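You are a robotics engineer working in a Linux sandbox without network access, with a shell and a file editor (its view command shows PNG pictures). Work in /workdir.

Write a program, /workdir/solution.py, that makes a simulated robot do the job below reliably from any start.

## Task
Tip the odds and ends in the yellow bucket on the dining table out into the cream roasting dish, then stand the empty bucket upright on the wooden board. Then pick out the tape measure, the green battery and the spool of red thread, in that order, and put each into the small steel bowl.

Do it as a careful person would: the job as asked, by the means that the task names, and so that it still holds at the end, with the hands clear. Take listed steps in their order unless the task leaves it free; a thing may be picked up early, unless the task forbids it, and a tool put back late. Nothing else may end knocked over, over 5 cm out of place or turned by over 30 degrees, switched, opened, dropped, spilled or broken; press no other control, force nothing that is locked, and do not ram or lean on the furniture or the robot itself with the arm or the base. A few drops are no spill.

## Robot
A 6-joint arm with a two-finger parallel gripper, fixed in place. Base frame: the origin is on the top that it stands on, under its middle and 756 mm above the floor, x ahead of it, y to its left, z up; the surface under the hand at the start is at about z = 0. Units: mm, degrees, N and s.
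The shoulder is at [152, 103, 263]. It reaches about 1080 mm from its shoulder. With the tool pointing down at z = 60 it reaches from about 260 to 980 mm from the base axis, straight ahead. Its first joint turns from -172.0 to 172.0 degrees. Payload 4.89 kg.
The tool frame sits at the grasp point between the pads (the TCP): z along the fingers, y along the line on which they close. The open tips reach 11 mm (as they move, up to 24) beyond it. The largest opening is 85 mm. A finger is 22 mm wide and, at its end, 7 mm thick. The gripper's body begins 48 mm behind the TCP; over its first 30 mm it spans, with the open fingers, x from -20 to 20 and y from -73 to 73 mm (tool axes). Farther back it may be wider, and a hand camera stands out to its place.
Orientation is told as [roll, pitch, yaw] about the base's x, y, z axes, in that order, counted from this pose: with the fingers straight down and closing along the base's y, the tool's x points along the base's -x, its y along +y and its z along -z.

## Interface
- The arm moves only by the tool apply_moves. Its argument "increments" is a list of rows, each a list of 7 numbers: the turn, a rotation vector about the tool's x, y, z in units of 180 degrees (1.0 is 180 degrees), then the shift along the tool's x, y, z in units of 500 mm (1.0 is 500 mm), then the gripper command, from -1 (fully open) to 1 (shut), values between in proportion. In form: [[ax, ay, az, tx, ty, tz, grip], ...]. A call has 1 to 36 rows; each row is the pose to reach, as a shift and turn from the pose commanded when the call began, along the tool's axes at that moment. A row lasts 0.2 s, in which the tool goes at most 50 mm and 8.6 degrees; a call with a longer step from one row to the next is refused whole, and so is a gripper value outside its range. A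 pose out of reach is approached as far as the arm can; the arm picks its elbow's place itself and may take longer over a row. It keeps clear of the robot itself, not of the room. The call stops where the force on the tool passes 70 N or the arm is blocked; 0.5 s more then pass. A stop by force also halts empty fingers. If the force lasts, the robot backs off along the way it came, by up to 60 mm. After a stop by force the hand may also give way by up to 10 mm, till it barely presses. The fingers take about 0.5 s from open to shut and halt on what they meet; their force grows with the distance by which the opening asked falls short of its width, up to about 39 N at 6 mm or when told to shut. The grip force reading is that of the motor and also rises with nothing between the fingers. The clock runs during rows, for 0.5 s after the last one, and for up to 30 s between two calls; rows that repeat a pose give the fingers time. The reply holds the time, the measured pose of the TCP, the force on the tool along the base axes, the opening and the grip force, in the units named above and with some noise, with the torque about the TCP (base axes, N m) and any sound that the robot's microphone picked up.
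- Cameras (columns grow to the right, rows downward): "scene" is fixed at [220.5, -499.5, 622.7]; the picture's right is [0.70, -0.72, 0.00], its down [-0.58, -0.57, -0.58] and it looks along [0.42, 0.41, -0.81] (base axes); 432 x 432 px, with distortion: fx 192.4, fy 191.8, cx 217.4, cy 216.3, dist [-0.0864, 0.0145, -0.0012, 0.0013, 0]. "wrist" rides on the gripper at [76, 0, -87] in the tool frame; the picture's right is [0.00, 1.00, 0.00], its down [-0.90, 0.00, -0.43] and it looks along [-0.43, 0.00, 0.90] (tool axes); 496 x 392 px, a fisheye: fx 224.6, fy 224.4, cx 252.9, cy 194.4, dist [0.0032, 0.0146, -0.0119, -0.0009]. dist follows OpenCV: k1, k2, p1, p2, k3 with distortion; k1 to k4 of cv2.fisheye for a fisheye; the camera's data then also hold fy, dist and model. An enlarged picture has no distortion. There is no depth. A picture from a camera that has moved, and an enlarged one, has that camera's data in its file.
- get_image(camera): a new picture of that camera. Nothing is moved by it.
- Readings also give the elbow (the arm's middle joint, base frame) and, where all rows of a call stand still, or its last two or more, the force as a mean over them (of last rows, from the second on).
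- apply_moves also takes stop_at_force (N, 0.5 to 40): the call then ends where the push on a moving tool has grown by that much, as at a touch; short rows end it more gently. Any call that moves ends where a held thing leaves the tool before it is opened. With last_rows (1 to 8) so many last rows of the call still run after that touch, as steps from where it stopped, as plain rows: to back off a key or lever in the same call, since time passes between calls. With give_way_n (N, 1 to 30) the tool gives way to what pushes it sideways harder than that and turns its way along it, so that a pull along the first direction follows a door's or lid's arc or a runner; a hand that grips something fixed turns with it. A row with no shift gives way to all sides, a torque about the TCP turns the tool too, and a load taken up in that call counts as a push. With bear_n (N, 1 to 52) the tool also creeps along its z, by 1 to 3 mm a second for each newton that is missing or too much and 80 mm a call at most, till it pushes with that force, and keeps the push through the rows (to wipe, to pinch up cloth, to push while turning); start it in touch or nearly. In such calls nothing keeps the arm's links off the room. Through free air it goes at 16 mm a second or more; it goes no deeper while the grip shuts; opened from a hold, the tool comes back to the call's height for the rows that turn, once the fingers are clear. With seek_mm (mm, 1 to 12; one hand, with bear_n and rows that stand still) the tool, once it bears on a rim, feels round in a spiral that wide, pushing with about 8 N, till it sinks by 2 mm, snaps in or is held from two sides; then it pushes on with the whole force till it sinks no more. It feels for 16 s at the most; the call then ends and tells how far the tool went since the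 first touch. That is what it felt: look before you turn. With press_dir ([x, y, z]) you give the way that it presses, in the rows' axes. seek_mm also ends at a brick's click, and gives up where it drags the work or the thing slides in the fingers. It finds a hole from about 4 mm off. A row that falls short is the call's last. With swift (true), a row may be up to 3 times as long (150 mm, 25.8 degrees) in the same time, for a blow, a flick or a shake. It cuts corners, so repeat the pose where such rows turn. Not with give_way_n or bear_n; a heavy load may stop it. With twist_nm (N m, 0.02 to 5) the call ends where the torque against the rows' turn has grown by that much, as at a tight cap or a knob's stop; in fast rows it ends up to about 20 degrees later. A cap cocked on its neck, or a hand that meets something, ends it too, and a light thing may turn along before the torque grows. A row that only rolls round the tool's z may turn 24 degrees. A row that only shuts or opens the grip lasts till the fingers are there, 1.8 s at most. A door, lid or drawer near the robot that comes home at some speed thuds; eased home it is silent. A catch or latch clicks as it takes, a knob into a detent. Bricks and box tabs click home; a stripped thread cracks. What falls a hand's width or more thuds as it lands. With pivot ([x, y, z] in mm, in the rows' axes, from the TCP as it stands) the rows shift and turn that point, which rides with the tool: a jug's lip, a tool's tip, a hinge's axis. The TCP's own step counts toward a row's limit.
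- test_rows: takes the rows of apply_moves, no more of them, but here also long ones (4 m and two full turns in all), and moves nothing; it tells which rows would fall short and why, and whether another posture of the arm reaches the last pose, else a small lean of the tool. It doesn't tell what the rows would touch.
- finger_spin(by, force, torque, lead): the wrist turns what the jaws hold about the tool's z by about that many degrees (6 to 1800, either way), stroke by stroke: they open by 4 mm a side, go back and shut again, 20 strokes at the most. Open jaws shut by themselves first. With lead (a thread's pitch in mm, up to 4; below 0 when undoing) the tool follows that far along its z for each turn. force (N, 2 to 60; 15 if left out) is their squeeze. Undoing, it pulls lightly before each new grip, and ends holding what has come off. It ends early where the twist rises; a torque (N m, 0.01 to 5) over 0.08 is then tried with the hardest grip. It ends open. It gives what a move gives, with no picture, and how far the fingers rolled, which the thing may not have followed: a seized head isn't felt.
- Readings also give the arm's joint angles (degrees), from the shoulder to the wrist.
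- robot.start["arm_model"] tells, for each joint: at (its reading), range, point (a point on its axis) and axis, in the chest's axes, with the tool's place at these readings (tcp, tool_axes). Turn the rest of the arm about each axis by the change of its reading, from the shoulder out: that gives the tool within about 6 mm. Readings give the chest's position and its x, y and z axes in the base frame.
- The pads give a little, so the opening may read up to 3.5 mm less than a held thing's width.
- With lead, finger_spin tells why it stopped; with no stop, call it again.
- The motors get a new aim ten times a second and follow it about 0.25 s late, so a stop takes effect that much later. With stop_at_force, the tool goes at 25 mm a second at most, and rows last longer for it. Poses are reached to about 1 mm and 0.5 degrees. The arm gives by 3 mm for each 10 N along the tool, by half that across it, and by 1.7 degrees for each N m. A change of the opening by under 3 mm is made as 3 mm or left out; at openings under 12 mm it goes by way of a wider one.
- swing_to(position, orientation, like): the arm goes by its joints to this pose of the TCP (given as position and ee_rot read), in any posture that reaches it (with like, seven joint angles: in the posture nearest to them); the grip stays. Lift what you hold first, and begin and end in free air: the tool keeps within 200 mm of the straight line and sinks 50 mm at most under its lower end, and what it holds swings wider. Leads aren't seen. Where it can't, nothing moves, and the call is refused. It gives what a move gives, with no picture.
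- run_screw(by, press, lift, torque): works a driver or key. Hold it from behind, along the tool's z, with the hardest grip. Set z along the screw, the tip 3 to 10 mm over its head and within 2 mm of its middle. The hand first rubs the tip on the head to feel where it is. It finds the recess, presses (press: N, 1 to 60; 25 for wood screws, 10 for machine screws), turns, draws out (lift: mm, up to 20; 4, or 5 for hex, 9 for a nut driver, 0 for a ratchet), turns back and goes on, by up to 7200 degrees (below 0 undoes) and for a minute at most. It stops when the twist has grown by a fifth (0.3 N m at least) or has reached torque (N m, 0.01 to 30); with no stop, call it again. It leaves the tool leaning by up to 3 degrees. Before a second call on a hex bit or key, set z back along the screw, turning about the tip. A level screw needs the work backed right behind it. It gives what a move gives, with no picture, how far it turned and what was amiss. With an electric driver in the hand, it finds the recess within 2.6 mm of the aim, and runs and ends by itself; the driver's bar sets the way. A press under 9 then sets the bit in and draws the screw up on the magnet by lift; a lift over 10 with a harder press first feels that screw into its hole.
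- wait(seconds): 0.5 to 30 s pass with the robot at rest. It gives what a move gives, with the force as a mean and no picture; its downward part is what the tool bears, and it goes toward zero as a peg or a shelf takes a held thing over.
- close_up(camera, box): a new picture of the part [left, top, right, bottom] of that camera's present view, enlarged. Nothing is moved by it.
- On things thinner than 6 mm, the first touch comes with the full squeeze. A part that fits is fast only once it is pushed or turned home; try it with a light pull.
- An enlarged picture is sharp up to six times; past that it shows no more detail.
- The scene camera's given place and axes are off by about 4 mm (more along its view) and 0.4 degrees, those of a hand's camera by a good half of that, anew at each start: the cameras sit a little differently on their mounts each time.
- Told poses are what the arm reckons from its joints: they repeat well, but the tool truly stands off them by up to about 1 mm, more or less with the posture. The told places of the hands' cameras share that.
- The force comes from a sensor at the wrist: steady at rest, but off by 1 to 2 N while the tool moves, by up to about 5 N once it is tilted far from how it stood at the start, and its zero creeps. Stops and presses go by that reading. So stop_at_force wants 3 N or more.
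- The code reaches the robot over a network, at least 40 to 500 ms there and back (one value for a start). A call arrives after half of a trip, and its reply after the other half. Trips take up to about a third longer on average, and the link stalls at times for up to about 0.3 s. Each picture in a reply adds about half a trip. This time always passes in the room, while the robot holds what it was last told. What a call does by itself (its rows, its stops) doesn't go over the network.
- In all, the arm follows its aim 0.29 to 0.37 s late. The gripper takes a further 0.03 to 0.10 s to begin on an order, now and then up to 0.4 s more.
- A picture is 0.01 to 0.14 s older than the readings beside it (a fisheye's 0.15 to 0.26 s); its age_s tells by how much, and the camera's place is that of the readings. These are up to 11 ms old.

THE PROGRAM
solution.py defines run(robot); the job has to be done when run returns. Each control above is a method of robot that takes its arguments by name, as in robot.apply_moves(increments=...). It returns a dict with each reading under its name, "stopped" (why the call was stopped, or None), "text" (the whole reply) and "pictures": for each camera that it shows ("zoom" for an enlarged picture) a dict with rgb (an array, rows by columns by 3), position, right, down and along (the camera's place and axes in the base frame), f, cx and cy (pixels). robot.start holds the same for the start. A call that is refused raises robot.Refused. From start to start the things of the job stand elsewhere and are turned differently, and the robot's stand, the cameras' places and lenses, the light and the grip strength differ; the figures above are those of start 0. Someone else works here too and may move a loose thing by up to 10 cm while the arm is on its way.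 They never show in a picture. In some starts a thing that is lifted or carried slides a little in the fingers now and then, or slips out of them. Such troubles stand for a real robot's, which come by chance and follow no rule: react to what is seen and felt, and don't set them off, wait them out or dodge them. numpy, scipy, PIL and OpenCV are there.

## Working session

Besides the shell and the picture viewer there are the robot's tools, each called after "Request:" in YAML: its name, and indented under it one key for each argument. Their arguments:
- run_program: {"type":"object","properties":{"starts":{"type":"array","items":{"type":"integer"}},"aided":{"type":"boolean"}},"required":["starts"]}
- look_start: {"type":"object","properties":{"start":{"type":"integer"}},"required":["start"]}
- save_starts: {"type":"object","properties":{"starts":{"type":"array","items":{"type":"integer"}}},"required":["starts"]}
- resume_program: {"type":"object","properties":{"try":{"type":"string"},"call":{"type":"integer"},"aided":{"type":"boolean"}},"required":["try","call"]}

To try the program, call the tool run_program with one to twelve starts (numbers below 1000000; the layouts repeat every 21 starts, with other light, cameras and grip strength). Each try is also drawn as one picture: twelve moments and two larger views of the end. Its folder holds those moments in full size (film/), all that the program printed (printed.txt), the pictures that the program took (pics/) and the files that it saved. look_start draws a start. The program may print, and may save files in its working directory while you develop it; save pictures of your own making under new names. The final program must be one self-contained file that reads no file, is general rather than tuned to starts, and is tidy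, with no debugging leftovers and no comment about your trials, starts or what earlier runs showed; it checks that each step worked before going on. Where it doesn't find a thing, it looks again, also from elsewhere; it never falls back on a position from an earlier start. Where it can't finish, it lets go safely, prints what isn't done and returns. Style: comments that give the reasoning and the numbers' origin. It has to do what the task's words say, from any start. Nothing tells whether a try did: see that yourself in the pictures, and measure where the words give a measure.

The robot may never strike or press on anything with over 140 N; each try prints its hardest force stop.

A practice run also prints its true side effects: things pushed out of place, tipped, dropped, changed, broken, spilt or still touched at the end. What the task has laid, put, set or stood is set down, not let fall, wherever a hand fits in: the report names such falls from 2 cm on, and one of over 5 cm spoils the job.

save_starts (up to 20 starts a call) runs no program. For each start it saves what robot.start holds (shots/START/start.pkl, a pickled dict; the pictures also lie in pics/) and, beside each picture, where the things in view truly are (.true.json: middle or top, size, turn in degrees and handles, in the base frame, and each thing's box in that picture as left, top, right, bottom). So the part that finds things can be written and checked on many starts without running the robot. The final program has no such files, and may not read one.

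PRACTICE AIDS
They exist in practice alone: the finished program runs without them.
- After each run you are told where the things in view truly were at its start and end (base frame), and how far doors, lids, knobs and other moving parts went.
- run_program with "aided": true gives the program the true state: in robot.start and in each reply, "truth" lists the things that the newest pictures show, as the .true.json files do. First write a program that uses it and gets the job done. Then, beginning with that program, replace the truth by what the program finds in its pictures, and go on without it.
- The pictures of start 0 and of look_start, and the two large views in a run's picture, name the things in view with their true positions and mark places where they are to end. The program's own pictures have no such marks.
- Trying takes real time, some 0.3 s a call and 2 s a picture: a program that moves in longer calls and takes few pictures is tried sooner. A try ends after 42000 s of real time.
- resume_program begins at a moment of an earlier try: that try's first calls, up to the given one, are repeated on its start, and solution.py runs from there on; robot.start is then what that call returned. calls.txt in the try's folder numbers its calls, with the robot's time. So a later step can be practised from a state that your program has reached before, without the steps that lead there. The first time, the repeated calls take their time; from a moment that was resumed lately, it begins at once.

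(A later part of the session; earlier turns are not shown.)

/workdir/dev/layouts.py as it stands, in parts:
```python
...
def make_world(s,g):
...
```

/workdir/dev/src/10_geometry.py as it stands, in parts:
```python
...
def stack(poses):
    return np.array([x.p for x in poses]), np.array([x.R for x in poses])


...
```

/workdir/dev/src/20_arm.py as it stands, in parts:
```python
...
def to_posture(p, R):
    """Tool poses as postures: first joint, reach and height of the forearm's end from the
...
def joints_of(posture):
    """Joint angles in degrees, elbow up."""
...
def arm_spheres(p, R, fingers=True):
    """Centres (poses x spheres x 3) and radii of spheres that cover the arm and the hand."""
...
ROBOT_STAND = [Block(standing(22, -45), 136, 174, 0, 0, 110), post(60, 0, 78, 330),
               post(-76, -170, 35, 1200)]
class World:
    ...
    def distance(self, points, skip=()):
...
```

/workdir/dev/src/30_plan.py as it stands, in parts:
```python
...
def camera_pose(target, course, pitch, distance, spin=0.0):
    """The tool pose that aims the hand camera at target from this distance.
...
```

```bash
cd /workdir && ls -R dev | head -50 && cat dev/src/00_head.py dev/src/10_geometry.py
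```

```text
dev:
exp1.py
exp2.py
exp3.py
exp4.py
exp5.py
layouts.py
lib0.py
m.png
mont.py
sheet.png
sheet.py
sheet2.py
sheet_scene0.png
sheet_scene1.png
sheet_wrist0.png
sheet_wrist1.png
src
t.py

dev/src:
00_head.py
10_geometry.py
20_arm.py
30_plan.py
"""Tip the bucket out into the dish, stand it on the board, move three things into the bowl.

Units are mm, degrees and N, in the robot's base frame (table top at z = 0) unless a
comment says otherwise. The sizes of the things are their measured outer sizes; where
they stand is always taken from this run's pictures.
"""
from collections import namedtuple

import cv2
import numpy as np
from scipy import ndimage, optimize, spatial
from scipy.spatial.transform import Rotation


class Unfinished(Exception):
    """A step failed and could not be put right."""


# ---------------------------------------------------------------- geometry

UP = np.array([0.0, 0.0, 1.0])
FINGERS_DOWN = np.diag([-1.0, 1.0, -1.0])       # the tool's axes where ee_rot reads zero


class Pose(namedtuple("Pose", "p R")):
    """A place p and a matrix R whose columns are the axes."""

    def apply(self, points):
        return np.asarray(points) @ self.R.T + self.p

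    def local(self, points):
        return (np.asarray(points) - self.p) @ self.R

    def then(self, other):
        """The pose that `other`, given in this frame, has in the outer one."""
        return Pose(self.apply(other.p), self.R @ other.R)

    def inverse(self):
        return Pose(-self.p @ self.R, self.R.T)

    def shifted(self, by):
        return Pose(self.p + by, self.R)

    @property
    def yaw(self):
        return np.degrees(np.arctan2(self.R[1, 0], self.R[0, 0]))


def turn(axis, angle):
    axis = np.asarray(axis, float)
    return Rotation.from_rotvec(axis / np.linalg.norm(axis) * np.radians(angle)).as_matrix()


def heading(angle):
    return np.array([np.cos(np.radians(angle)), np.sin(np.radians(angle)), 0.0])


def bearing(vector):
    return np.degrees(np.arctan2(vector[1], vector[0]))


def wrap(angle):
    return (angle + 180.0) % 360.0 - 180.0


def standing(x, y, yaw=0.0, z=0.0):
    return Pose(np.array([x, y, z], float), turn(UP, yaw))


def tilt_of(pose):
    return np.degrees(np.arccos(np.clip(pose.R[2, 2], -1, 1)))


def apart(a, b):
    """Level distance between two poses."""
    return float(np.hypot(*(a.p - b.p)[:2]))


def angle_between(a, b):
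    return np.degrees(np.arccos(np.clip((np.trace(a.R.T @ b.R) - 1) / 2, -1, 1)))


def blend(a, b, share):
    step = Rotation.from_matrix(a.R.T @ b.R).as_rotvec()
    return Pose(a.p + (b.p - a.p) * share, a.R @ Rotation.from_rotvec(step * share).as_matrix())


def line(a, b, count):
    return [blend(a, b, s) for s in np.linspace(0, 1, count)]


def stack(poses):
    return np.array([x.p for x in poses]), np.array([x.R for x in poses])


def ramp(values, zero, one):
    return np.clip((values - zero) / (one - zero), 0.0, 1.0)


def ring(radius, z, count=48):
    a = np.linspace(0, 2 * np.pi, count, endpoint=False)
    return np.c_[radius * np.cos(a), radius * np.sin(a), np.full(count, float(z))]


def rounded_box(half_x, half_y, corner, z, step=12.0):
    """Points round a level rectangle with rounded corners, anticlockwise."""
    knots = []
    for k, (sx, sy) in enumerate(((1, 1), (-1, 1), (-1, -1), (1, -1))):
        middle = np.array([sx * (half_x - corner), sy * (half_y - corner), z])
        knots += [middle + corner * heading(90 * k + a) for a in (0, 22.5, 45, 67.5, 90)]
    points = []
    for a, b in zip(knots, knots[1:] + knots[:1]):
        points += list(np.linspace(a, b, int(np.linalg.norm(b - a) / step) + 1, endpoint=False))
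    return np.array(points)


def box_distance(points, half_x, half_y, corner=0.0):
    """Signed level distance from a rounded rectangle about the origin (below 0 inside)."""
    d = np.abs(points[..., :2]) - [half_x - corner, half_y - corner]
    return np.linalg.norm(np.maximum(d, 0), axis=-1) + np.minimum(d.max(-1), 0) - corner


# ---------------------------------------------------------------- the things

# Bucket: origin under its middle, +x towards the spout, the handle folded down at -x.
BUCKET_HEIGHT, BUCKET_RIM, BUCKET_FOOT, BUCKET_SPOUT = 265.0, 136.5, 102.0, 146.0
BUCKET_HANDLE = 158.0                           # the handle's white grip reaches this far out
BUCKET_SKIN = np.vstack([ring(BUCKET_FOOT, 0, 24), ring(111, 80, 24), ring(120, 160, 24),
                         ring(140, 215, 24), ring(BUCKET_RIM + 2, BUCKET_HEIGHT, 24),
                         [[BUCKET_SPOUT, 0, BUCKET_HEIGHT], [-BUCKET_HANDLE, 0, 238], [0, 0, 0]]])
# Dish and board: origin under the middle, the long side along y.
DISH_HALF, DISH_CORNER, DISH_HEIGHT, DISH_FLOOR = (110.0, 160.0), 30.0, 60.0, 5.0
BOARD_HALF, BOARD_HEIGHT = (120.0, 150.0), 16.0
BOWL_RIM, BOWL_HEIGHT = 70.0, 61.0
```

```bash
cd /workdir && cat dev/src/20_arm.py dev/src/30_plan.py
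```

```text
# ---------------------------------------------------------------- the arm's shape

# Link lengths, read off robot.start["arm_model"]. The upper arm and forearm work in an
# upright plane through the first joint's axis; the offsets are sideways from that plane.
SHOULDER = np.array([60.0, 0.0, 263.0])
UPPER_ARM, FOREARM, WRIST_LINK, HAND_LENGTH = 425.0, 392.0, 100.0, 242.0
UPPER_ARM_OFFSET, FOREARM_OFFSET, WRIST_OFFSET = 138.0, 7.0, 134.0
FULL_STRETCH = 806.0                            # of 817: the elbow stays bent by 19 degrees
# The joints' ranges less 3 degrees. The fifth is kept 20 degrees from 0 and 180, where the
# wrist is singular and the fourth joint would have to whip round.
JOINT_LOW = np.array([-167.0, -92.0, 18.0, -63.0, 20.0, -172.0])
JOINT_HIGH = np.array([167.0, 109.0, 158.0, 270.0, 160.0, 172.0])
CAMERA_PLACE = np.array([76.0, 0.0, -87.0])     # tool frame
CAMERA_PITCH = 25.56                            # its view leans this far towards the fingers
MAX_GAP = 85.2

# Spheres that cover the hand, as x, y, z, radius in the tool frame: body, camera, the box
# opposite the camera, and the fingers' links. The pads are left to the finer finger model.
HAND_SPHERES = np.array([[0, 0, -250, 44], [0, 0, -205, 44], [0, 0, -160, 44], [0, 0, -118, 44],
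                         [77, 0, -100, 25], [52, 0, -118, 18], [-46, 0, -104, 25],
                         [0, 52, -86, 22], [0, -52, -86, 22], [0, 0, -75, 26]], float)
FINGER_SPHERES = np.array([[0, s * y, z, r] for s in (1, -1)
                           for y, z, r in ((58, -48, 20), (48, -18, 14), (46, 2, 12))], float)


def plane_axes(q1):
    out = np.c_[np.cos(q1), np.sin(q1), np.zeros_like(q1)]
    return out, np.cross(UP, out)


def to_posture(p, R):
    """Tool poses as postures: first joint, reach and height of the forearm's end from the
    shoulder, slope of the wrist link, fifth and sixth joint (angles in radians)."""
    wrist = p - HAND_LENGTH * R[:, :, 2] - SHOULDER
    distance = np.maximum(np.hypot(wrist[:, 0], wrist[:, 1]), WRIST_OFFSET)
    q1 = np.arctan2(wrist[:, 1], wrist[:, 0]) - np.arcsin(WRIST_OFFSET / distance)
    out, side = plane_axes(q1)
    link = np.cross(R[:, :, 2], side)
    sine = np.maximum(np.linalg.norm(link, axis=1), 1e-9)
    link /= sine[:, None]
    end = wrist - WRIST_LINK * link
    return np.c_[q1, np.sum(end * out, 1), end[:, 2],
                 np.arctan2(-link[:, 2], np.sum(link * out, 1)),
                 np.arctan2(sine, np.sum(R[:, :, 2] * side, 1)),
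                 np.arctan2(np.sum(R[:, :, 1] * link, 1), -np.sum(R[:, :, 0] * link, 1))]


def from_posture(posture):
    q1, reach, height, slope, q5, q6 = (posture[:, [k]] for k in range(6))
    out, side = plane_axes(q1[:, 0])
    link = np.cos(slope) * out - np.sin(slope) * UP
    z = np.cos(q5) * side + np.sin(q5) * np.cross(side, link)
    x = np.sin(q6) * np.cross(link, z) - np.cos(q6) * link
    p = (SHOULDER + reach * out + height * UP + WRIST_OFFSET * side + WRIST_LINK * link
         + HAND_LENGTH * z)
    return p, np.stack([x, np.cross(z, x), z], axis=2)


def joints_of(posture):
    """Joint angles in degrees, elbow up."""
    q1, reach, height, slope, q5, q6 = posture.T
    cosine = (reach ** 2 + height ** 2 - UPPER_ARM ** 2 - FOREARM ** 2) / (2 * UPPER_ARM * FOREARM)
    q3 = np.arccos(np.clip(cosine, -1, 1))
    q2 = np.arctan2(reach, height) - np.arctan2(FOREARM * np.sin(q3),
                                                UPPER_ARM + FOREARM * np.cos(q3))
    return np.degrees(np.c_[q1, q2, q3, q2 + q3 - slope, q5, q6])


def joint_room(posture):
    """Degrees left to the nearest joint limit for each posture (below 0: out of range)."""
    q = joints_of(posture)
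    return np.minimum(q - JOINT_LOW, JOINT_HIGH - q).min(1)


def arm_spheres(p, R, fingers=True):
    """Centres (poses x spheres x 3) and radii of spheres that cover the arm and the hand."""
    posture = to_posture(p, R)
    out, side = plane_axes(posture[:, 0])
    q2 = np.radians(joints_of(posture)[:, [1]])
    elbow = SHOULDER + UPPER_ARM * (np.sin(q2) * out + np.cos(q2) * UP)
    end = SHOULDER + posture[:, [1]] * out + posture[:, [2]] * UP
    # From, to, count, radius at both ends; the radii are those of the housings and tubes.
    links = ((SHOULDER + UPPER_ARM_OFFSET * side, elbow + UPPER_ARM_OFFSET * side, 10, 56, 56),
             (elbow + 150 * side, elbow + FOREARM_OFFSET * side, 5, 60, 58),
             (elbow + FOREARM_OFFSET * side, end + FOREARM_OFFSET * side, 12, 50, 42),
             (end - 12 * side, end + WRIST_OFFSET * side, 5, 44, 44),
             (end + WRIST_OFFSET * side, p - HAND_LENGTH * R[:, :, 2], 4, 46, 44))
    centres = [np.linspace(a, b, n, axis=1) for a, b, n, _, _ in links]
    radii = [np.linspace(r0, r1, n) for _, _, n, r0, r1 in links]
    hand = np.vstack([HAND_SPHERES, FINGER_SPHERES]) if fingers else HAND_SPHERES
    centres.append(p[:, None] + hand[:, :3] @ R.transpose(0, 2, 1))
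    return np.concatenate(centres, axis=1), np.concatenate(radii + [hand[:, 3]])


LINK_SPHERES = 36                               # so many of those spheres come before the hand


def tip_reach(gap):
    """How far the fingertips are beyond the TCP: they swing on 57.5 mm links, which gives
    the stated 11 mm when open and 24 mm when shut."""
    return np.sqrt(57.5 ** 2 - (gap / 2 - 5.7) ** 2) - 33.0


def finger_boxes(gap):
    """The fingers and the palm as boxes (low corner, high corner) in the tool frame."""
    tip, boxes = tip_reach(gap), [([-20, -38, -95], [20, 38, -50])]
    # Half width, thickness outwards from the pad's face, and from and to behind the tip.
    for width, thick, near, far in ((11, 7.5, 0, 7), (11, 13, 7, 40), (17, 17, 40, 47),
                                    (15, 31, 47, 66)):
        boxes.append(([-width, gap / 2, tip - far], [width, gap / 2 + thick, tip - near]))
        boxes.append(([-width, -gap / 2 - thick, tip - far], [width, -gap / 2, tip - near]))
    return np.array(boxes, float)


def box_skin(low, high, step):
    axes = [np.linspace(a, b, max(2, int(round((b - a) / step)) + 1)) for a, b in zip(low, high)]
    grid = np.stack(np.meshgrid(*axes, indexing="ij"), -1).reshape(-1, 3)
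    return grid[((grid == low) | (grid == high)).any(1)]


# ---------------------------------------------------------------- what stands in the way

Block = namedtuple("Block", "pose half_x half_y corner bottom top")


def post(x, y, radius, top, bottom=0.0):
    return Block(standing(x, y), radius, radius, radius, bottom, top)


# The robot's own base plate, pedestal and camera mast.
ROBOT_STAND = [Block(standing(22, -45), 136, 174, 0, 0, 110), post(60, 0, 78, 330),
               post(-76, -170, 35, 1200)]


class World:
    """Where the things are thought to be, and how far points are from them."""

    def __init__(self):
        self.bucket = self.dish = self.board = self.bowl = None
        self.others = []                        # blocks round whatever else is on the table

    def blocks(self, skip=()):
        found = ROBOT_STAND + self.others
        if self.bucket is not None and "bucket" not in skip:
            x, y, z = self.bucket.p
            grip = self.bucket.then(Pose(np.array([-145.0, 0, 0]), np.eye(3)))
            found = found + [post(x, y, 120, z + 150), post(x, y, 143, z + BUCKET_HEIGHT, z + 150),
                             Block(grip, 14, 48, 10, z + 222, z + 252)]
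        if self.dish is not None and "dish" not in skip:
            found = found + [Block(self.dish, *DISH_HALF, DISH_CORNER, 0, DISH_HEIGHT)]
        if self.board is not None and "board" not in skip:
            found = found + [Block(self.board, *BOARD_HALF, 0, 0, BOARD_HEIGHT)]
        if self.bowl is not None and "bowl" not in skip:
            found = found + [post(*self.bowl.p[:2], BOWL_RIM, BOWL_HEIGHT)]
        return found

    def distance(self, points, skip=()):
        z = points[..., 2]
        best = np.full(z.shape, 1e3) if "table" in skip else z.copy()
        for block in self.blocks(skip):
            level = box_distance(block.pose.local(points), block.half_x, block.half_y, block.corner)
            upright = np.maximum(block.bottom - z, z - block.top)
            outside = np.hypot(np.maximum(level, 0), np.maximum(upright, 0))
            best = np.minimum(best, outside + np.minimum(np.maximum(level, upright), 0))
        return best

    def arm_room(self, p, R, skip=(), fingers=True):
        """For each tool pose, the least gap between the arm and the things."""
        centres, radii = arm_spheres(p, R, fingers)
        gaps = self.distance(centres, skip) - radii
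        return gaps[:, 2:].min(1)               # the first two spheres sit on the pedestal

    def path_room(self, poses, skip=(), fingers=True):
        """The same along a path; far below 0 where the joints can't follow it."""
        p, R = stack(poses)
        posture = to_posture(p, R)
        room = np.where(joint_room(posture) < 0, -1e3, self.arm_room(p, R, skip, fingers))
        jumps = np.abs(np.diff(posture[:, [0, 3, 5]], axis=0)).max(1, initial=0) > np.pi / 2
        room[1:][jumps] = -1e3
        return room

    def bucket_room(self, buckets, grip, skip=()):
        """Least gap round a held bucket (to the things and to the arm's links) for each pose."""
        p, R = stack(buckets)
        room = self.distance(p[:, None] + BUCKET_SKIN @ R.transpose(0, 2, 1), ("bucket",) + skip)
        centres, radii = arm_spheres(*stack([b.then(grip) for b in buckets]))
        local = (centres[:, :LINK_SPHERES] - p[:, None]) @ R
        level = np.hypot(local[..., 0], local[..., 1]) - BUCKET_RIM - 6
        upright = np.maximum(-local[..., 2], local[..., 2] - BUCKET_HEIGHT)
        links = np.hypot(np.maximum(level, 0), np.maximum(upright, 0)) - radii[:LINK_SPHERES]
        return np.minimum(room.min(1), links.min(1))


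# ---------------------------------------------------------------- planning the free moves

WANTED_ROOM = 30.0                              # covers the errors of the pictures and the models


def shortfall(room):
    """How badly a path cuts into the wanted room, beyond what its two ends dictate."""
    steps = np.arange(len(room))
    due = np.minimum(room[0] + 4.0 * steps, room[-1] + 4.0 * steps[::-1])
    return float(np.max(np.minimum(due - 3.0, WANTED_ROOM) - room).clip(0))


def plan_transit(world, start, goal, load=None):
    """Tool poses from start to goal: straight if that is free, else in a raised arc.

    `load` holds points of a carried thing, in the tool frame. Returns None if all are blocked.
    """
    count = 8 + int(max(np.linalg.norm(goal.p - start.p) / 25, angle_between(start, goal) / 5))
    paths = [line(start, goal, count)]
    ends = to_posture(*stack([start, goal]))
    count += int(np.degrees(np.abs(ends[1] - ends[0])[[0, 3, 5]].max()) / 5)
    for lift in (0, 50, 100, 170, 250, 350):
        rise = int(lift / 20)
        share = np.r_[np.zeros(rise), np.linspace(0, 1, count), np.ones(rise)]
        posture = ends[0] + share[:, None] * (ends[1] - ends[0])
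        up = np.minimum(np.arange(len(share)), np.arange(len(share))[::-1]).clip(0, rise)
        top = ends[:, 2].min() + lift
        posture[:, 2] += np.maximum(top - posture[:, 2], 0) * up / max(rise, 1)
        posture[:, 2] = posture[:, 2].clip(None, FULL_STRETCH - 60)
        posture[1:-1, 1] = np.minimum(posture[1:-1, 1],
                                      np.sqrt(FULL_STRETCH ** 2 - posture[1:-1, 2] ** 2) - 1)
        paths.append([Pose(*x) for x in zip(*from_posture(posture))])
    best, best_cost = None, 22.0
    for path in paths:
        room = world.path_room(path)
        room[0] = max(room[0], room[1] - 20)    # the arm is there already, whatever the model says
        if load is not None:
            p, R = stack(path)
            room = np.minimum(room, world.distance(p[:, None] + load @ R.transpose(0, 2, 1)).min(1))
        cost = shortfall(room) if room.min() > -100 else 1e3
        if cost < best_cost:
            best, best_cost = path, cost
        if cost == 0:
            break
    return best


def camera_pose(target, course, pitch, distance, spin=0.0):
    """The tool pose that aims the hand camera at target from this distance.

    The view is `pitch` degrees off the vertical towards `course`; spin turns the tool about it.
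    """
    view = turn(np.cross(heading(course), UP), pitch)
    R = view @ turn(UP, course + spin) @ FINGERS_DOWN @ turn([0, 1, 0], CAMERA_PITCH)
    return Pose(np.asarray(target, float) + distance * view[:, 2] - R @ CAMERA_PLACE, R)


def plan_look(world, now, target, distance, wish=(0.0, 0.0), avoid=()):
    """The reachable viewpoint on target that is nearest to the wished (course, pitch).

    Viewpoints close to those in `avoid` (camera places) are passed over.
    """
    outward = bearing(target - SHOULDER)
    wanted = turn(np.cross(heading(wish[0]), UP), wish[1])[:, 2]
    views = [(0.0, outward)] + [(pitch, outward + c) for pitch in (12, 24, 36, 48)
                                for c in range(-180, 180, 30)]
    poses, costs = [], []
    for pitch, course in views:
        off = np.degrees(np.arccos(min(1.0, wanted @ turn(np.cross(heading(course), UP), pitch)[:, 2])))
        for swing in (0, -45, 45, -90, 90):
            for scale in (1.0, 1.3):
                poses.append(camera_pose(target, course, pitch, distance * scale,
                                         outward + swing - course))
                costs.append(off + 0.12 * abs(swing) + 40 * (scale - 1))
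    p, R = stack(poses)
    room = np.where(joint_room(to_posture(p, R)) < 2, -1e3, world.arm_room(p, R))
    costs = np.array(costs) + 2.0 * np.maximum(WANTED_ROOM - room, 0)
    for place in avoid:
        costs += 100 * (np.linalg.norm(p + R @ CAMERA_PLACE - place, axis=1) < 0.25 * distance)
    for k in np.argsort(costs)[:12]:
        path = plan_transit(world, now, poses[k]) if room[k] > 12 else None
        if path:
            return path
    return None


# ---------------------------------------------------------------- planning with the bucket

# The fingers straddle the wall, leaning as it does, with the rim deep between them: the full
# bucket levers on them with up to 1.3 N m, which only the whole length of the pads can bear.
RIM_DEPTH, WALL_LEAN = 36.0, 7.0
CARRY_HEIGHT = 105.0                            # of the foot: over dish and bowl, sag included
FULL_TILT, LEAST_TILT = 124, 106                # things slide out by about 100 degrees

Hold = namedtuple("Hold", "angle grip")         # where on the rim, and the tool in the bucket's frame


def rim_hold(angle, side):
    """The hold at this angle from the spout; side (1 or -1) says where the camera is."""
    out = heading(angle)
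    lean = turn(np.cross(UP, out), WALL_LEAN)
    y, z = side * lean @ out, -lean @ UP
    radius = 135.0 if angle == 180 else 127.0   # at 180 the handle's grip is clasped too
    return Hold(angle, Pose(out * radius + UP * (BUCKET_HEIGHT - RIM_DEPTH),
                            np.c_[np.cross(y, z), y, z]))


def dish_run(dish, course):
    """Distance from the dish's middle to its inner wall along this course."""
    along = np.abs(dish.R.T @ heading(course))[:2]
    return float(np.min((np.array(DISH_HALF) - 10) / np.maximum(along, 1e-6)))


def tipping_path(world, hold, course, ahead, tilts):
    """Bucket poses that tip it towards `course`, over the side opposite the fingers.

    It starts upright, `ahead` mm past the dish's middle, where the hand camera sees the dish.
    From 70 degrees on (the wall is level at 84) the lip stays over the dish, well back from
    the middle to give the things room to roll, and as low as the dish's rim allows.
    """
    forward = heading(course)
    lip = heading(hold.angle + 180) * (BUCKET_SPOUT if hold.angle == 180 else BUCKET_RIM)
    lip[2] = BUCKET_HEIGHT
    upright = turn(UP, course - hold.angle - 180)
    back = -0.5 * dish_run(world.dish, course)
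    path = []
    for tilt in tilts:
        R = turn(np.cross(UP, forward), tilt) @ upright
        along = back + (ahead + BUCKET_SPOUT - back) * ramp(tilt, 70.0, 0.0)
        pose = Pose(world.dish.p + along * forward - R @ lip, R)
        # The bucket sags in the fingers by up to 9 degrees until its weight swings under them.
        gap = 13.0 + (CARRY_HEIGHT - DISH_HEIGHT - 13.0) * ramp(tilt, 85.0, 45.0)
        path.append(pose.shifted(UP * (DISH_HEIGHT + gap - pose.apply(BUCKET_SKIN)[:, 2].min())))
    return path


Tipping = namedtuple("Tipping", "cost course ahead limit")


def plan_tipping(world, hold):
    """The ways to tip the bucket with this hold, best first."""
    tilts = np.r_[0:100:10, 100:FULL_TILT + 1:3]
    options = []
    for course in world.dish.yaw + np.arange(0, 360, 15):
        for ahead in (200, 130, 50, -40):
            path = tipping_path(world, hold, course, ahead, tilts)
            # The lip is meant to come close to the dish; the arm must keep off it all the same.
            room = np.minimum(world.path_room([b.then(hold.grip) for b in path], ("bucket",)),
                              world.bucket_room(path, hold.grip, ("dish", "bowl")))
            good = int(np.argmax(np.r_[room, -1] < 12))
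            if good == 0 or tilts[good - 1] < LEAST_TILT:
                continue
            limit = tilts[good - 1]
            cost = (0.25 * (160 - dish_run(world.dish, course)) + 1.5 * max(115 - limit, 0)
                    + 0.3 * (FULL_TILT - limit) + max(45 - room[:good].min(), 0)
                    + 0.04 * (200 - ahead))
            options.append(Tipping(cost, course, ahead, limit))
    return sorted(options)


def plan_carry(world, hold, start, goal):
    """Upright bucket poses from start to goal, as low as is free; None if there is no way."""
    sixth = to_posture(*stack([b.then(hold.grip) for b in (start, goal)]))
    # The bucket's turn is what the first and sixth joints do together, so it may be the long way.
    rough = np.degrees((sixth[1, 0] - sixth[0, 0]) - (sixth[1, 5] - sixth[0, 5]))
    spin = rough + wrap(goal.yaw - start.yaw - rough)
    count = 4 + int(max(apart(start, goal) / 20, abs(spin) / 5))
    share = np.linspace(0, 1, count)
    across = np.cross(UP, goal.p - start.p) / max(apart(start, goal), 1.0)
    best, best_cost = None, 40.0
    for height in (0, 70, 210):
        for bow in (0, 70, -70, 150, -150):
            path = []
            for s in share:
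                x, y, z = start.p + s * (goal.p - start.p) + bow * np.sin(np.pi * s) * across
                path.append(standing(x, y, start.yaw + s * spin, z + height))
            if height:
                path = line(start, path[0], 8)[:-1] + path + line(path[-1], goal, 8)[1:]
            room = np.minimum(world.path_room([b.then(hold.grip) for b in path], ("bucket",)),
                              world.bucket_room(path, hold.grip) - 10)
            cost = 2 * shortfall(room) + 0.08 * height + 0.02 * abs(bow)
            if room.min() > 0 and cost < best_cost:
                best, best_cost = path, cost
            if best_cost == 0:
                return best
    return best


def raised(bucket, height=CARRY_HEIGHT):
    return standing(*bucket.p[:2], bucket.yaw, height)


def plan_hold(world, now, to_tip):
    """A hold on the standing bucket that the arm can take, and the way to just above it.

    The handle's side comes first: there the fingers also keep the handle from swinging, and
    the things leave over the spout. The other places are bare wall, clear of the handle's wire.
    """
    for angles in ((180,), (30, -30, 60, -60)):
        options = []
        for hold in (rim_hold(a, side) for a in angles for side in (1, -1)):
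            tool = world.bucket.then(hold.grip)
            above = tool.shifted(-100 * tool.R[:, 2])
            lift = [b.then(hold.grip) for b in line(world.bucket, raised(world.bucket), 4)]
            if world.path_room([above] + lift, ("bucket",)).min() < 15:
                continue
            cost = 0.05 * abs(joints_of(to_posture(*stack([tool])))[0, 5])
            if to_tip:
                ways = (w for w in plan_tipping(world, hold)[:8] if plan_carry(
                    world, hold, raised(world.bucket),
                    tipping_path(world, hold, w.course, w.ahead, [0])[0]))
                way = next(ways, None)
                if way is None:
                    continue
                cost += way.cost
            path = plan_transit(world, now, above)
            if path:
                options.append((cost, hold, path))
        if options:
            return min(options, key=lambda o: o[0])[1:]
    raise Unfinished("no hold on the bucket's rim is within reach")


def plan_standing(world, hold, start, spot):
    """The way to over `spot` on the board, by way of a pose from which the hand camera sees it.

    Returns the path to that viewpoint and the bucket's pose over the spot, or None.
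    """
    options = []
    for yaw in range(0, 360, 20):
        over = standing(*spot[:2], yaw, CARRY_HEIGHT)
        down = [b.then(hold.grip) for b in line(over, raised(over, BOARD_HEIGHT), 3)]
        room = world.path_room(down, ("bucket",))
        limits = joint_room(to_posture(*stack(down))).min()
        if room.min() < 20 or limits < 6:
            continue
        for aside in (170, 90, 0):
            view = over.shifted(-aside * over.R @ heading(hold.angle))
            options.append((apart(start, view) / 10 + abs(wrap(yaw - start.yaw)) / 8
                            + (170 - aside) / 4, view, over))
    for _, view, over in sorted(options, key=lambda o: o[0]):
        path = plan_carry(world, hold, start, view)
        if path and plan_carry(world, hold, view, over):
            return path, over
    return None
```

```bash
cd /workdir && cat dev/lib0.py dev/layouts.py dev/t.py dev/mont.py
```

```text
import numpy as np, cv2, pickle
from scipy.spatial.transform import Rotation as Rot
R0=np.diag([-1.,1,-1])
def rot(axis,deg):
    a=np.array(axis,float); return Rot.from_rotvec(a/np.linalg.norm(a)*np.radians(deg)).as_matrix()
def pose_of(r): return np.array(r['position'],float), Rot.from_euler('xyz',r['ee_rot'],degrees=True).as_matrix()@R0
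def down(yaw): return rot([0,0,1],yaw)@R0
class Arm:
    def __init__(s,robot):
        s.robot=robot; s.r=robot.start; s.p,s.R=pose_of(s.r); s.grip=-1.0; s.n=0
    def log(s,tag=''):
        r=s.r; print(tag,'t',r['t'],'p',r['position'],'rot',r['ee_rot'],'F',r['wrist_force'],'T',r['wrist_torque'],'gap',r['finger_gap'],'gf',r['grip_force'],'q',r['joint angles'],'stop',r['stopped'])
    def follow(s,poses,grip=None,mm=40,deg=7,hold=0,**kw):
        if grip is not None: s.grip=grip
        rows=[]; p0,Ra=s.p,s.R
        for p,R in poses:
            p=np.array(p,float); w=Rot.from_matrix(Ra.T@R).as_rotvec()
            n=max(1,int(np.ceil(max(np.linalg.norm(p-p0)/mm,np.degrees(np.linalg.norm(w))/deg))))
            for i in range(1,n+1): rows.append((p0+(p-p0)*i/n,Ra@Rot.from_rotvec(w*i/n).as_matrix()))
            p0,Ra=p,R
        rows+=[rows[-1]]*hold
        while rows:
            part,rows=rows[:30],rows[30:]
            while len(part)>1 and max(Rot.from_matrix(s.R.T@R).magnitude() for p,R in part)>2.9:
                rows.insert(0,part.pop())
            inc=[list(Rot.from_matrix(s.R.T@R).as_rotvec()/np.pi)+list(s.R.T@(p-s.p)/500)+[s.grip] for p,R in part]
            s.r=s.robot.apply_moves(increments=[[float(x) for x in r] for r in inc],**kw)
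            if s.r['stopped']:
                s.p,s.R=pose_of(s.r); print('STOP',s.r['text']); return False
            s.p,s.R=part[-1]
        return True
    def go(s,p,R=None,**kw): return s.follow([(p,s.R if R is None else R)],**kw)
    def pic(s,cam='wrist',box=None,name=None):
        r=s.robot.get_image(camera=cam) if box is None else s.robot.close_up(camera=cam,box=[int(b) for b in box])
        p=r['pictures'][cam if box is None else 'zoom']
        if name: pickle.dump(p,open(name+'.pkl','wb'))
        return p
def project(c,P):
    P=np.atleast_2d(P)-c['position']; x,y,z=P@c['right'],P@c['down'],P@c['along']
    k=c.get('dist'); m=c.get('model')
    if m=='fisheye':
        r=np.hypot(x,y)+1e-9; t=np.arctan2(r,z); td=t*(1+k[0]*t**2+k[1]*t**4+k[2]*t**6+k[3]*t**8); a,b=x/r*td,y/r*td
    else:
        a,b=x/z,y/z
        if m:
            r2=a*a+b*b; g=1+k[0]*r2+k[1]*r2**2+k[4]*r2**3
            a,b=a*g+2*k[2]*a*b+k[3]*(r2+2*a*a),b*g+k[2]*(r2+2*b*b)+2*k[3]*a*b
    return np.c_[c['cx']+c['f']*a,c['cy']+c.get('fy',c['f'])*b]
def truth(r):
    t=r['truth']
    return t
SH=np.array([60.,0,263]); L1,L2,D4,D5,D6=425.,392.,134.,100.,242.
LIM=np.array([[-170,170],[-95,112],[2,164],[-66,273],[-170,170],[-175,175.]])
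def ik(p,R,flip=1):
    z=R[:,2]; W=np.array(p)-D6*z-SH; d=np.hypot(W[0],W[1])
    if d<D4: return None
    q1=np.arctan2(W[1],W[0])-np.arcsin(D4/d)
    u=np.array([np.cos(q1),np.sin(q1),0]); v=np.array([-u[1],u[0],0]); up=np.array([0,0,1.])
    n=flip*np.cross(z,v); s5=np.linalg.norm(n); n/=s5
    q5=np.arctan2(flip*s5,z@v)
    a,b=(W-D5*n)@u,(W-D5*n)[2]
    c=(a*a+b*b-L1**2-L2**2)/(2*L1*L2)
    if abs(c)>1: return None
    q3=np.arccos(c); q2=np.arctan2(a,b)-np.arctan2(L2*np.sin(q3),L1+L2*c)
    phi=np.arctan2(-n[2],n@u); q4=(q2+q3-phi+np.radians(76.5))%(2*np.pi)-np.radians(76.5)
    q6=np.arctan2(-(R[:,1]@n),-(R[:,0]@n))
    return np.degrees([q1,q2,q3,q4,q5,-q6])
def show(r,names):
    for t in r.get('truth',[]):
        if t['name'] in names: print('     ',t['name'],t['centre'],'yaw',t.get('yaw'),'tilt',t.get('tilt'),t.get('foot_top_z'),t.get('now',''))
def rim_pose(c,ang,side,lean=7,depth=14,rad=131):
    e=np.array([np.cos(np.radians(ang)),np.sin(np.radians(ang)),0]); up=np.array([0,0,1.])
    l=np.radians(lean); z=-up*np.cos(l)-e*np.sin(l); y=side*(e*np.cos(l)-up*np.sin(l))
    return c+e*rad+up*(265-depth),np.c_[np.cross(y,z),y,z]
def get(r,name): return [t for t in r['truth'] if t['name']==name][0]
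def unit(deg): return np.array([np.cos(np.radians(deg)),np.sin(np.radians(deg)),0])
UP=np.array([0,0,1.])
CAM=np.array([76,0,-87.]); CAMAX=np.array([-0.4314,0,0.9021])
def look(a,target,yaw,pitch,dist,**kw):
    "camera axis through target; pitch 0 = straight down, + = tilted toward heading yaw"
    R=down(yaw)@rot([0,1,0],25.56-pitch)
    p=np.array(target)-dist*(R@CAMAX)-R@CAM
    return p,R
def rays(c,uv):
    uv=np.atleast_2d(np.array(uv,float)); a=(uv[:,0]-c['cx'])/c['f']; b=(uv[:,1]-c['cy'])/c.get('fy',c['f'])
    k=c.get('dist'); m=c.get('model'); z=np.ones_like(a)
    if m=='fisheye':
        td=np.hypot(a,b)+1e-9; t=td.copy()
        for _ in range(8): t=td/(1+k[0]*t**2+k[1]*t**4+k[2]*t**6+k[3]*t**8)
        a,b,z=a/td*np.sin(t),b/td*np.sin(t),np.cos(t)
    elif m:
        a0,b0=a,b
        for _ in range(10):
            r2=a*a+b*b; g=1+k[0]*r2+k[1]*r2**2+k[4]*r2**3
            a,b=(a0-2*k[2]*a*b-k[3]*(r2+2*a*a))/g,(b0-k[2]*(r2+2*b*b)-2*k[3]*a*b)/g
    d=np.outer(a,c['right'])+np.outer(b,c['down'])+np.outer(z,c['along'])
    return d/np.linalg.norm(d,axis=1)[:,None]
def onplane(c,uv,z):
    d=rays(c,uv); return c['position']+d*((z-c['position'][2])/d[:,2])[:,None]
def tri(obs):
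    A=np.zeros((3,3)); b=np.zeros(3)
    for c,uv in obs:
        d=rays(c,uv)[0]; M=np.eye(3)-np.outer(d,d); A+=M; b+=M@c['position']
    return np.linalg.solve(A,b)
def L(f): return pickle.load(open(f,'rb'))
import json,pickle,numpy as np
def truth(s):
    T={}
    for k in (s%21,s%21+21):
        try:
            for c in ['scene','wrist']:
                for t in json.load(open(f'/workdir/shots/{k}/pics/000_{c}.true.json'))['things']: T.setdefault(t['name'],t)
        except FileNotFoundError: pass
    return T
def make_world(s,g):
    T=truth(s); w=g['World'](); st=g['standing']
    f=lambda n,d=0: st(*T[n]['centre'][:2],T[n]['yaw']+d)
    w.bucket=f('bucket',90); w.dish=f('roasting dish'); w.board=f('bread board'); w.bowl=f('prep bowl')
    B=f('bucket'); B0=st(304,-332,-45)
    for (x,y),r,h in (((297,127),45,265),((509,340),45,265),((764,127),140,105)):
        p=B.apply(B0.local([x,y,0])); w.others.append(g['post'](p[0],p[1],r,h))
    return w
import time,sys
sys.path.insert(0,'dev'); import layouts
for f in ['00_head','10_geometry','20_arm','30_plan']: exec(open(f'/workdir/dev/src/{f}.py').read())
for s in range(21):
    w=layouts.make_world(s,globals()); t=time.time()
    now=camera_pose([560,-250,0],-30,0,650)
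    look=plan_look(w,now,w.bucket.p+[0,0,265],300)
    hold,path=plan_hold(w,look[-1],True)
    way=plan_tipping(w,hold)[0]
    hov=tipping_path(w,hold,way.course,way.ahead,[0])[0]
    c=plan_carry(w,hold,raised(w.bucket),hov)
    st=plan_standing(w,hold,hov,w.board.p)
    w.bucket=standing(*w.board.p[:2],st[1].yaw,16)
    # bowl reach
    best=[]
    for lean in (0,10,20,25,30,35,40,50):
        P=[Pose(w.bowl.p+[0,0,45],turn(np.cross(heading(c_),UP),lean)@turn(UP,y)@FINGERS_DOWN) for c_ in range(0,360,15) for y in range(0,360,15)]
        p,R=stack(P); room=np.where(joint_room(to_posture(p,R))<0,-99,w.arm_room(p,R,('bowl',),False)); best.append(int(room.max()))
    print(s,hold.angle,'cost %.0f rel %.0f run %.0f ahead %d lim %d'%(way.cost,wrap(way.course-bearing(w.dish.p-SHOULDER)),dish_run(w.dish,way.course),way.ahead,way.limit),'carry z',max(b.p[2] for b in c),'stand',round(apart(st[0][-1],st[1])),max(b.p[2] for b in st[0]),'bowl r %.0f'%np.hypot(*(w.bowl.p-SHOULDER)[:2]),best,'%.1fs'%(time.time()-t))
import sys,cv2,numpy as np,pickle
def mont(files,out,cols=3,size=520):
    ims=[]
    for f in files:
        im=pickle.load(open(f,'rb'))['rgb'][:,:,::-1] if f.endswith('pkl') else cv2.imread(f)
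        s=size/max(im.shape[:2]); im=cv2.resize(im,None,fx=s,fy=s,interpolation=cv2.INTER_AREA if s<1 else cv2.INTER_CUBIC)
        cv2.putText(im,f.split('/')[-1][:30],(3,14),0,0.5,(0,255,0),1); ims.append(im)
    H=max(i.shape[0] for i in ims)
    ims=[np.pad(i,((0,H-i.shape[0]),(0,size-i.shape[1]),(0,0))) for i in ims]
    while len(ims)%cols: ims.append(ims[0]*0)
    cv2.imwrite(out,np.vstack([np.hstack(ims[i:i+cols]) for i in range(0,len(ims),cols)]))
if __name__=='__main__': mont(sys.argv[3:],'/workdir/dev/m.png',int(sys.argv[1]),int(sys.argv[2]))
```

```bash
cd /workdir && cat > dev/t2.py <<'E'
import time,sys
sys.path.insert(0,'dev'); import layouts
for f in ['00_head','10_geometry','20_arm','30_plan']: exec(open(f'/workdir/dev/src/{f}.py').read())
w=layouts.make_world(0,globals())
now=camera_pose([560,-250,0],-30,0,650)
p,R=stack([now]); print(now.p, joints_of(to_posture(p,R)))
c,r=arm_spheres(p,R); print(np.round(w.distance(c)-r)); print(np.round(c[0,:10]))
E
python3 dev/t2.py
```

```text
[ 586.86887544 -265.51275247  538.72368606] [[-38.3633512   35.94234635  24.60840228  35.2283793   93.59798245
   -7.5548194 ]]
[[  4.   7.  15.  40.  75. 115. 157. 201. 245. 290. 290. 280. 273. 268.
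  244. 252. 276. 301. 328. 355. 382. 402. 420. 438. 457. 478. 499. 496.
  499. 503. 509. 516. 514. 508. 503. 499. 507. 463. 420. 379. 393. 412.
  384. 388. 358. 356. 357. 331. 314. 322. 301. 284.]]
[[146. 108. 263.]
 [167.  91. 301.]
 [189.  74. 339.]
 [211.  57. 378.]
 [233.  39. 416.]
 [254.  22. 454.]
 [276.   5. 492.]
 [298. -12. 531.]
 [320. -29. 569.]
 [341. -47. 607.]]
```

```bash
cd /workdir && python3 - <<'E'
p='dev/src/20_arm.py'; s=open(p).read()
s=s.replace('''        found = ROBOT_STAND + self.others
''','''        found = self.others if "stand" in skip else ROBOT_STAND + self.others
''')
s=s.replace('''        gaps = self.distance(centres, skip) - radii
        return gaps[:, 2:].min(1)               # the first two spheres sit on the pedestal
''','''        # The upper arm's lower end sits on the pedestal, so the stand doesn't count for it.
        gaps = np.c_[self.distance(centres[:, :5], skip + ("stand",)),
                     self.distance(centres[:, 5:], skip)]
        return (gaps - radii).min(1)
''')
open(p,'w').write(s)
E
timeout 550 python3 dev/t.py
```

```text
0 180 cost 13 rel -171 run 173 ahead 200 lim 121 carry z 105.0 stand 170 105.0 bowl r 844 [16, 20, 22, 22, 21, 20, 19, 17] 2.5s
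1 180 cost 1 rel -158 run 173 ahead 200 lim 124 carry z 105.0 stand 170 105.0 bowl r 997 [-99, -99, -99, -19, -6, -4, -4, -6] 2.1s
2 180 cost 25 rel 123 run 173 ahead 200 lim 121 carry z 105.0 stand 170 105.0 bowl r 730 [26, 26, 24, 22, 21, 21, 20, 20] 2.6s
3 30 cost 14 rel -76 run 104 ahead 200 lim 124 carry z 105.0 stand 170 105.0 bowl r 339 [77, 92, 88, 86, 82, 78, 72, 56] 4.5s
4 180 cost -2 rel -164 run 173 ahead 200 lim 121 carry z 105.0 stand 170 105.0 bowl r 891 [15, 46, 57, 60, 60, 59, 55, 29] 2.1s
5 180 cost 26 rel 138 run 141 ahead 200 lim 124 carry z 105.0 stand 170 105.0 bowl r 836 [19, 24, 26, 26, 26, 27, 27, 26] 2.4s
6 180 cost 2 rel 171 run 173 ahead 200 lim 121 carry z 105.0 stand 170 105.0 bowl r 869 [38, 57, 61, 62, 63, 64, 62, 51] 2.1s
7 180 cost 14 rel -136 run 173 ahead 200 lim 115 carry z 105.0 stand 170 105.0 bowl r 890 [0, 12, 19, 19, 19, 18, 17, 16] 2.7s
8 180 cost -2 rel -154 run 173 ahead 200 lim 121 carry z 105.0 stand 170 105.0 bowl r 820 [62, 66, 66, 66, 67, 67, 67, 56] 2.1s
9 180 cost 28 rel -140 run 115 ahead 200 lim 118 carry z 105.0 stand 170 105.0 bowl r 873 [7, 18, 21, 21, 21, 20, 20, 18] 2.6s
10 180 cost -2 rel 119 run 173 ahead 200 lim 121 carry z 105.0 stand 170 105.0 bowl r 948 [-99, -6, 15, 17, 21, 21, 20, 10] 2.0s
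11 180 cost -2 rel -132 run 173 ahead 200 lim 121 carry z 105.0 stand 170 105.0 bowl r 973 [-99, -99, -7, 3, 9, 12, 11, 2] 2.1s
12 180 cost -2 rel -151 run 173 ahead 200 lim 118 carry z 105.0 stand 170 105.0 bowl r 782 [52, 69, 71, 73, 74, 74, 72, 56] 2.1s
13 180 cost 28 rel -147 run 141 ahead 200 lim 112 carry z 105.0 stand 170 105.0 bowl r 931 [-99, -5, 4, 6, 7, 8, 9, 7] 2.7s
14 180 cost -2 rel -172 run 173 ahead 200 lim 118 carry z 105.0 stand 170 105.0 bowl r 922 [-99, 22, 33, 34, 34, 33, 33, 26] 2.1s
15 180 cost -2 rel -138 run 173 ahead 200 lim 118 carry z 105.0 stand 170 105.0 bowl r 944 [-99, -2, 21, 23, 23, 24, 22, 12] 2.0sTraceback (most recent call last):
  File "/workdir/dev/t.py", line 8, in <module>
    hold,path=plan_hold(w,look[-1],True)
              ~~~~~~~~~^^^^^^^^^^^^^^^^^
  File "<string>", line 221, in plan_hold
Unfinished: no hold on the bucket's rim is within reach
```

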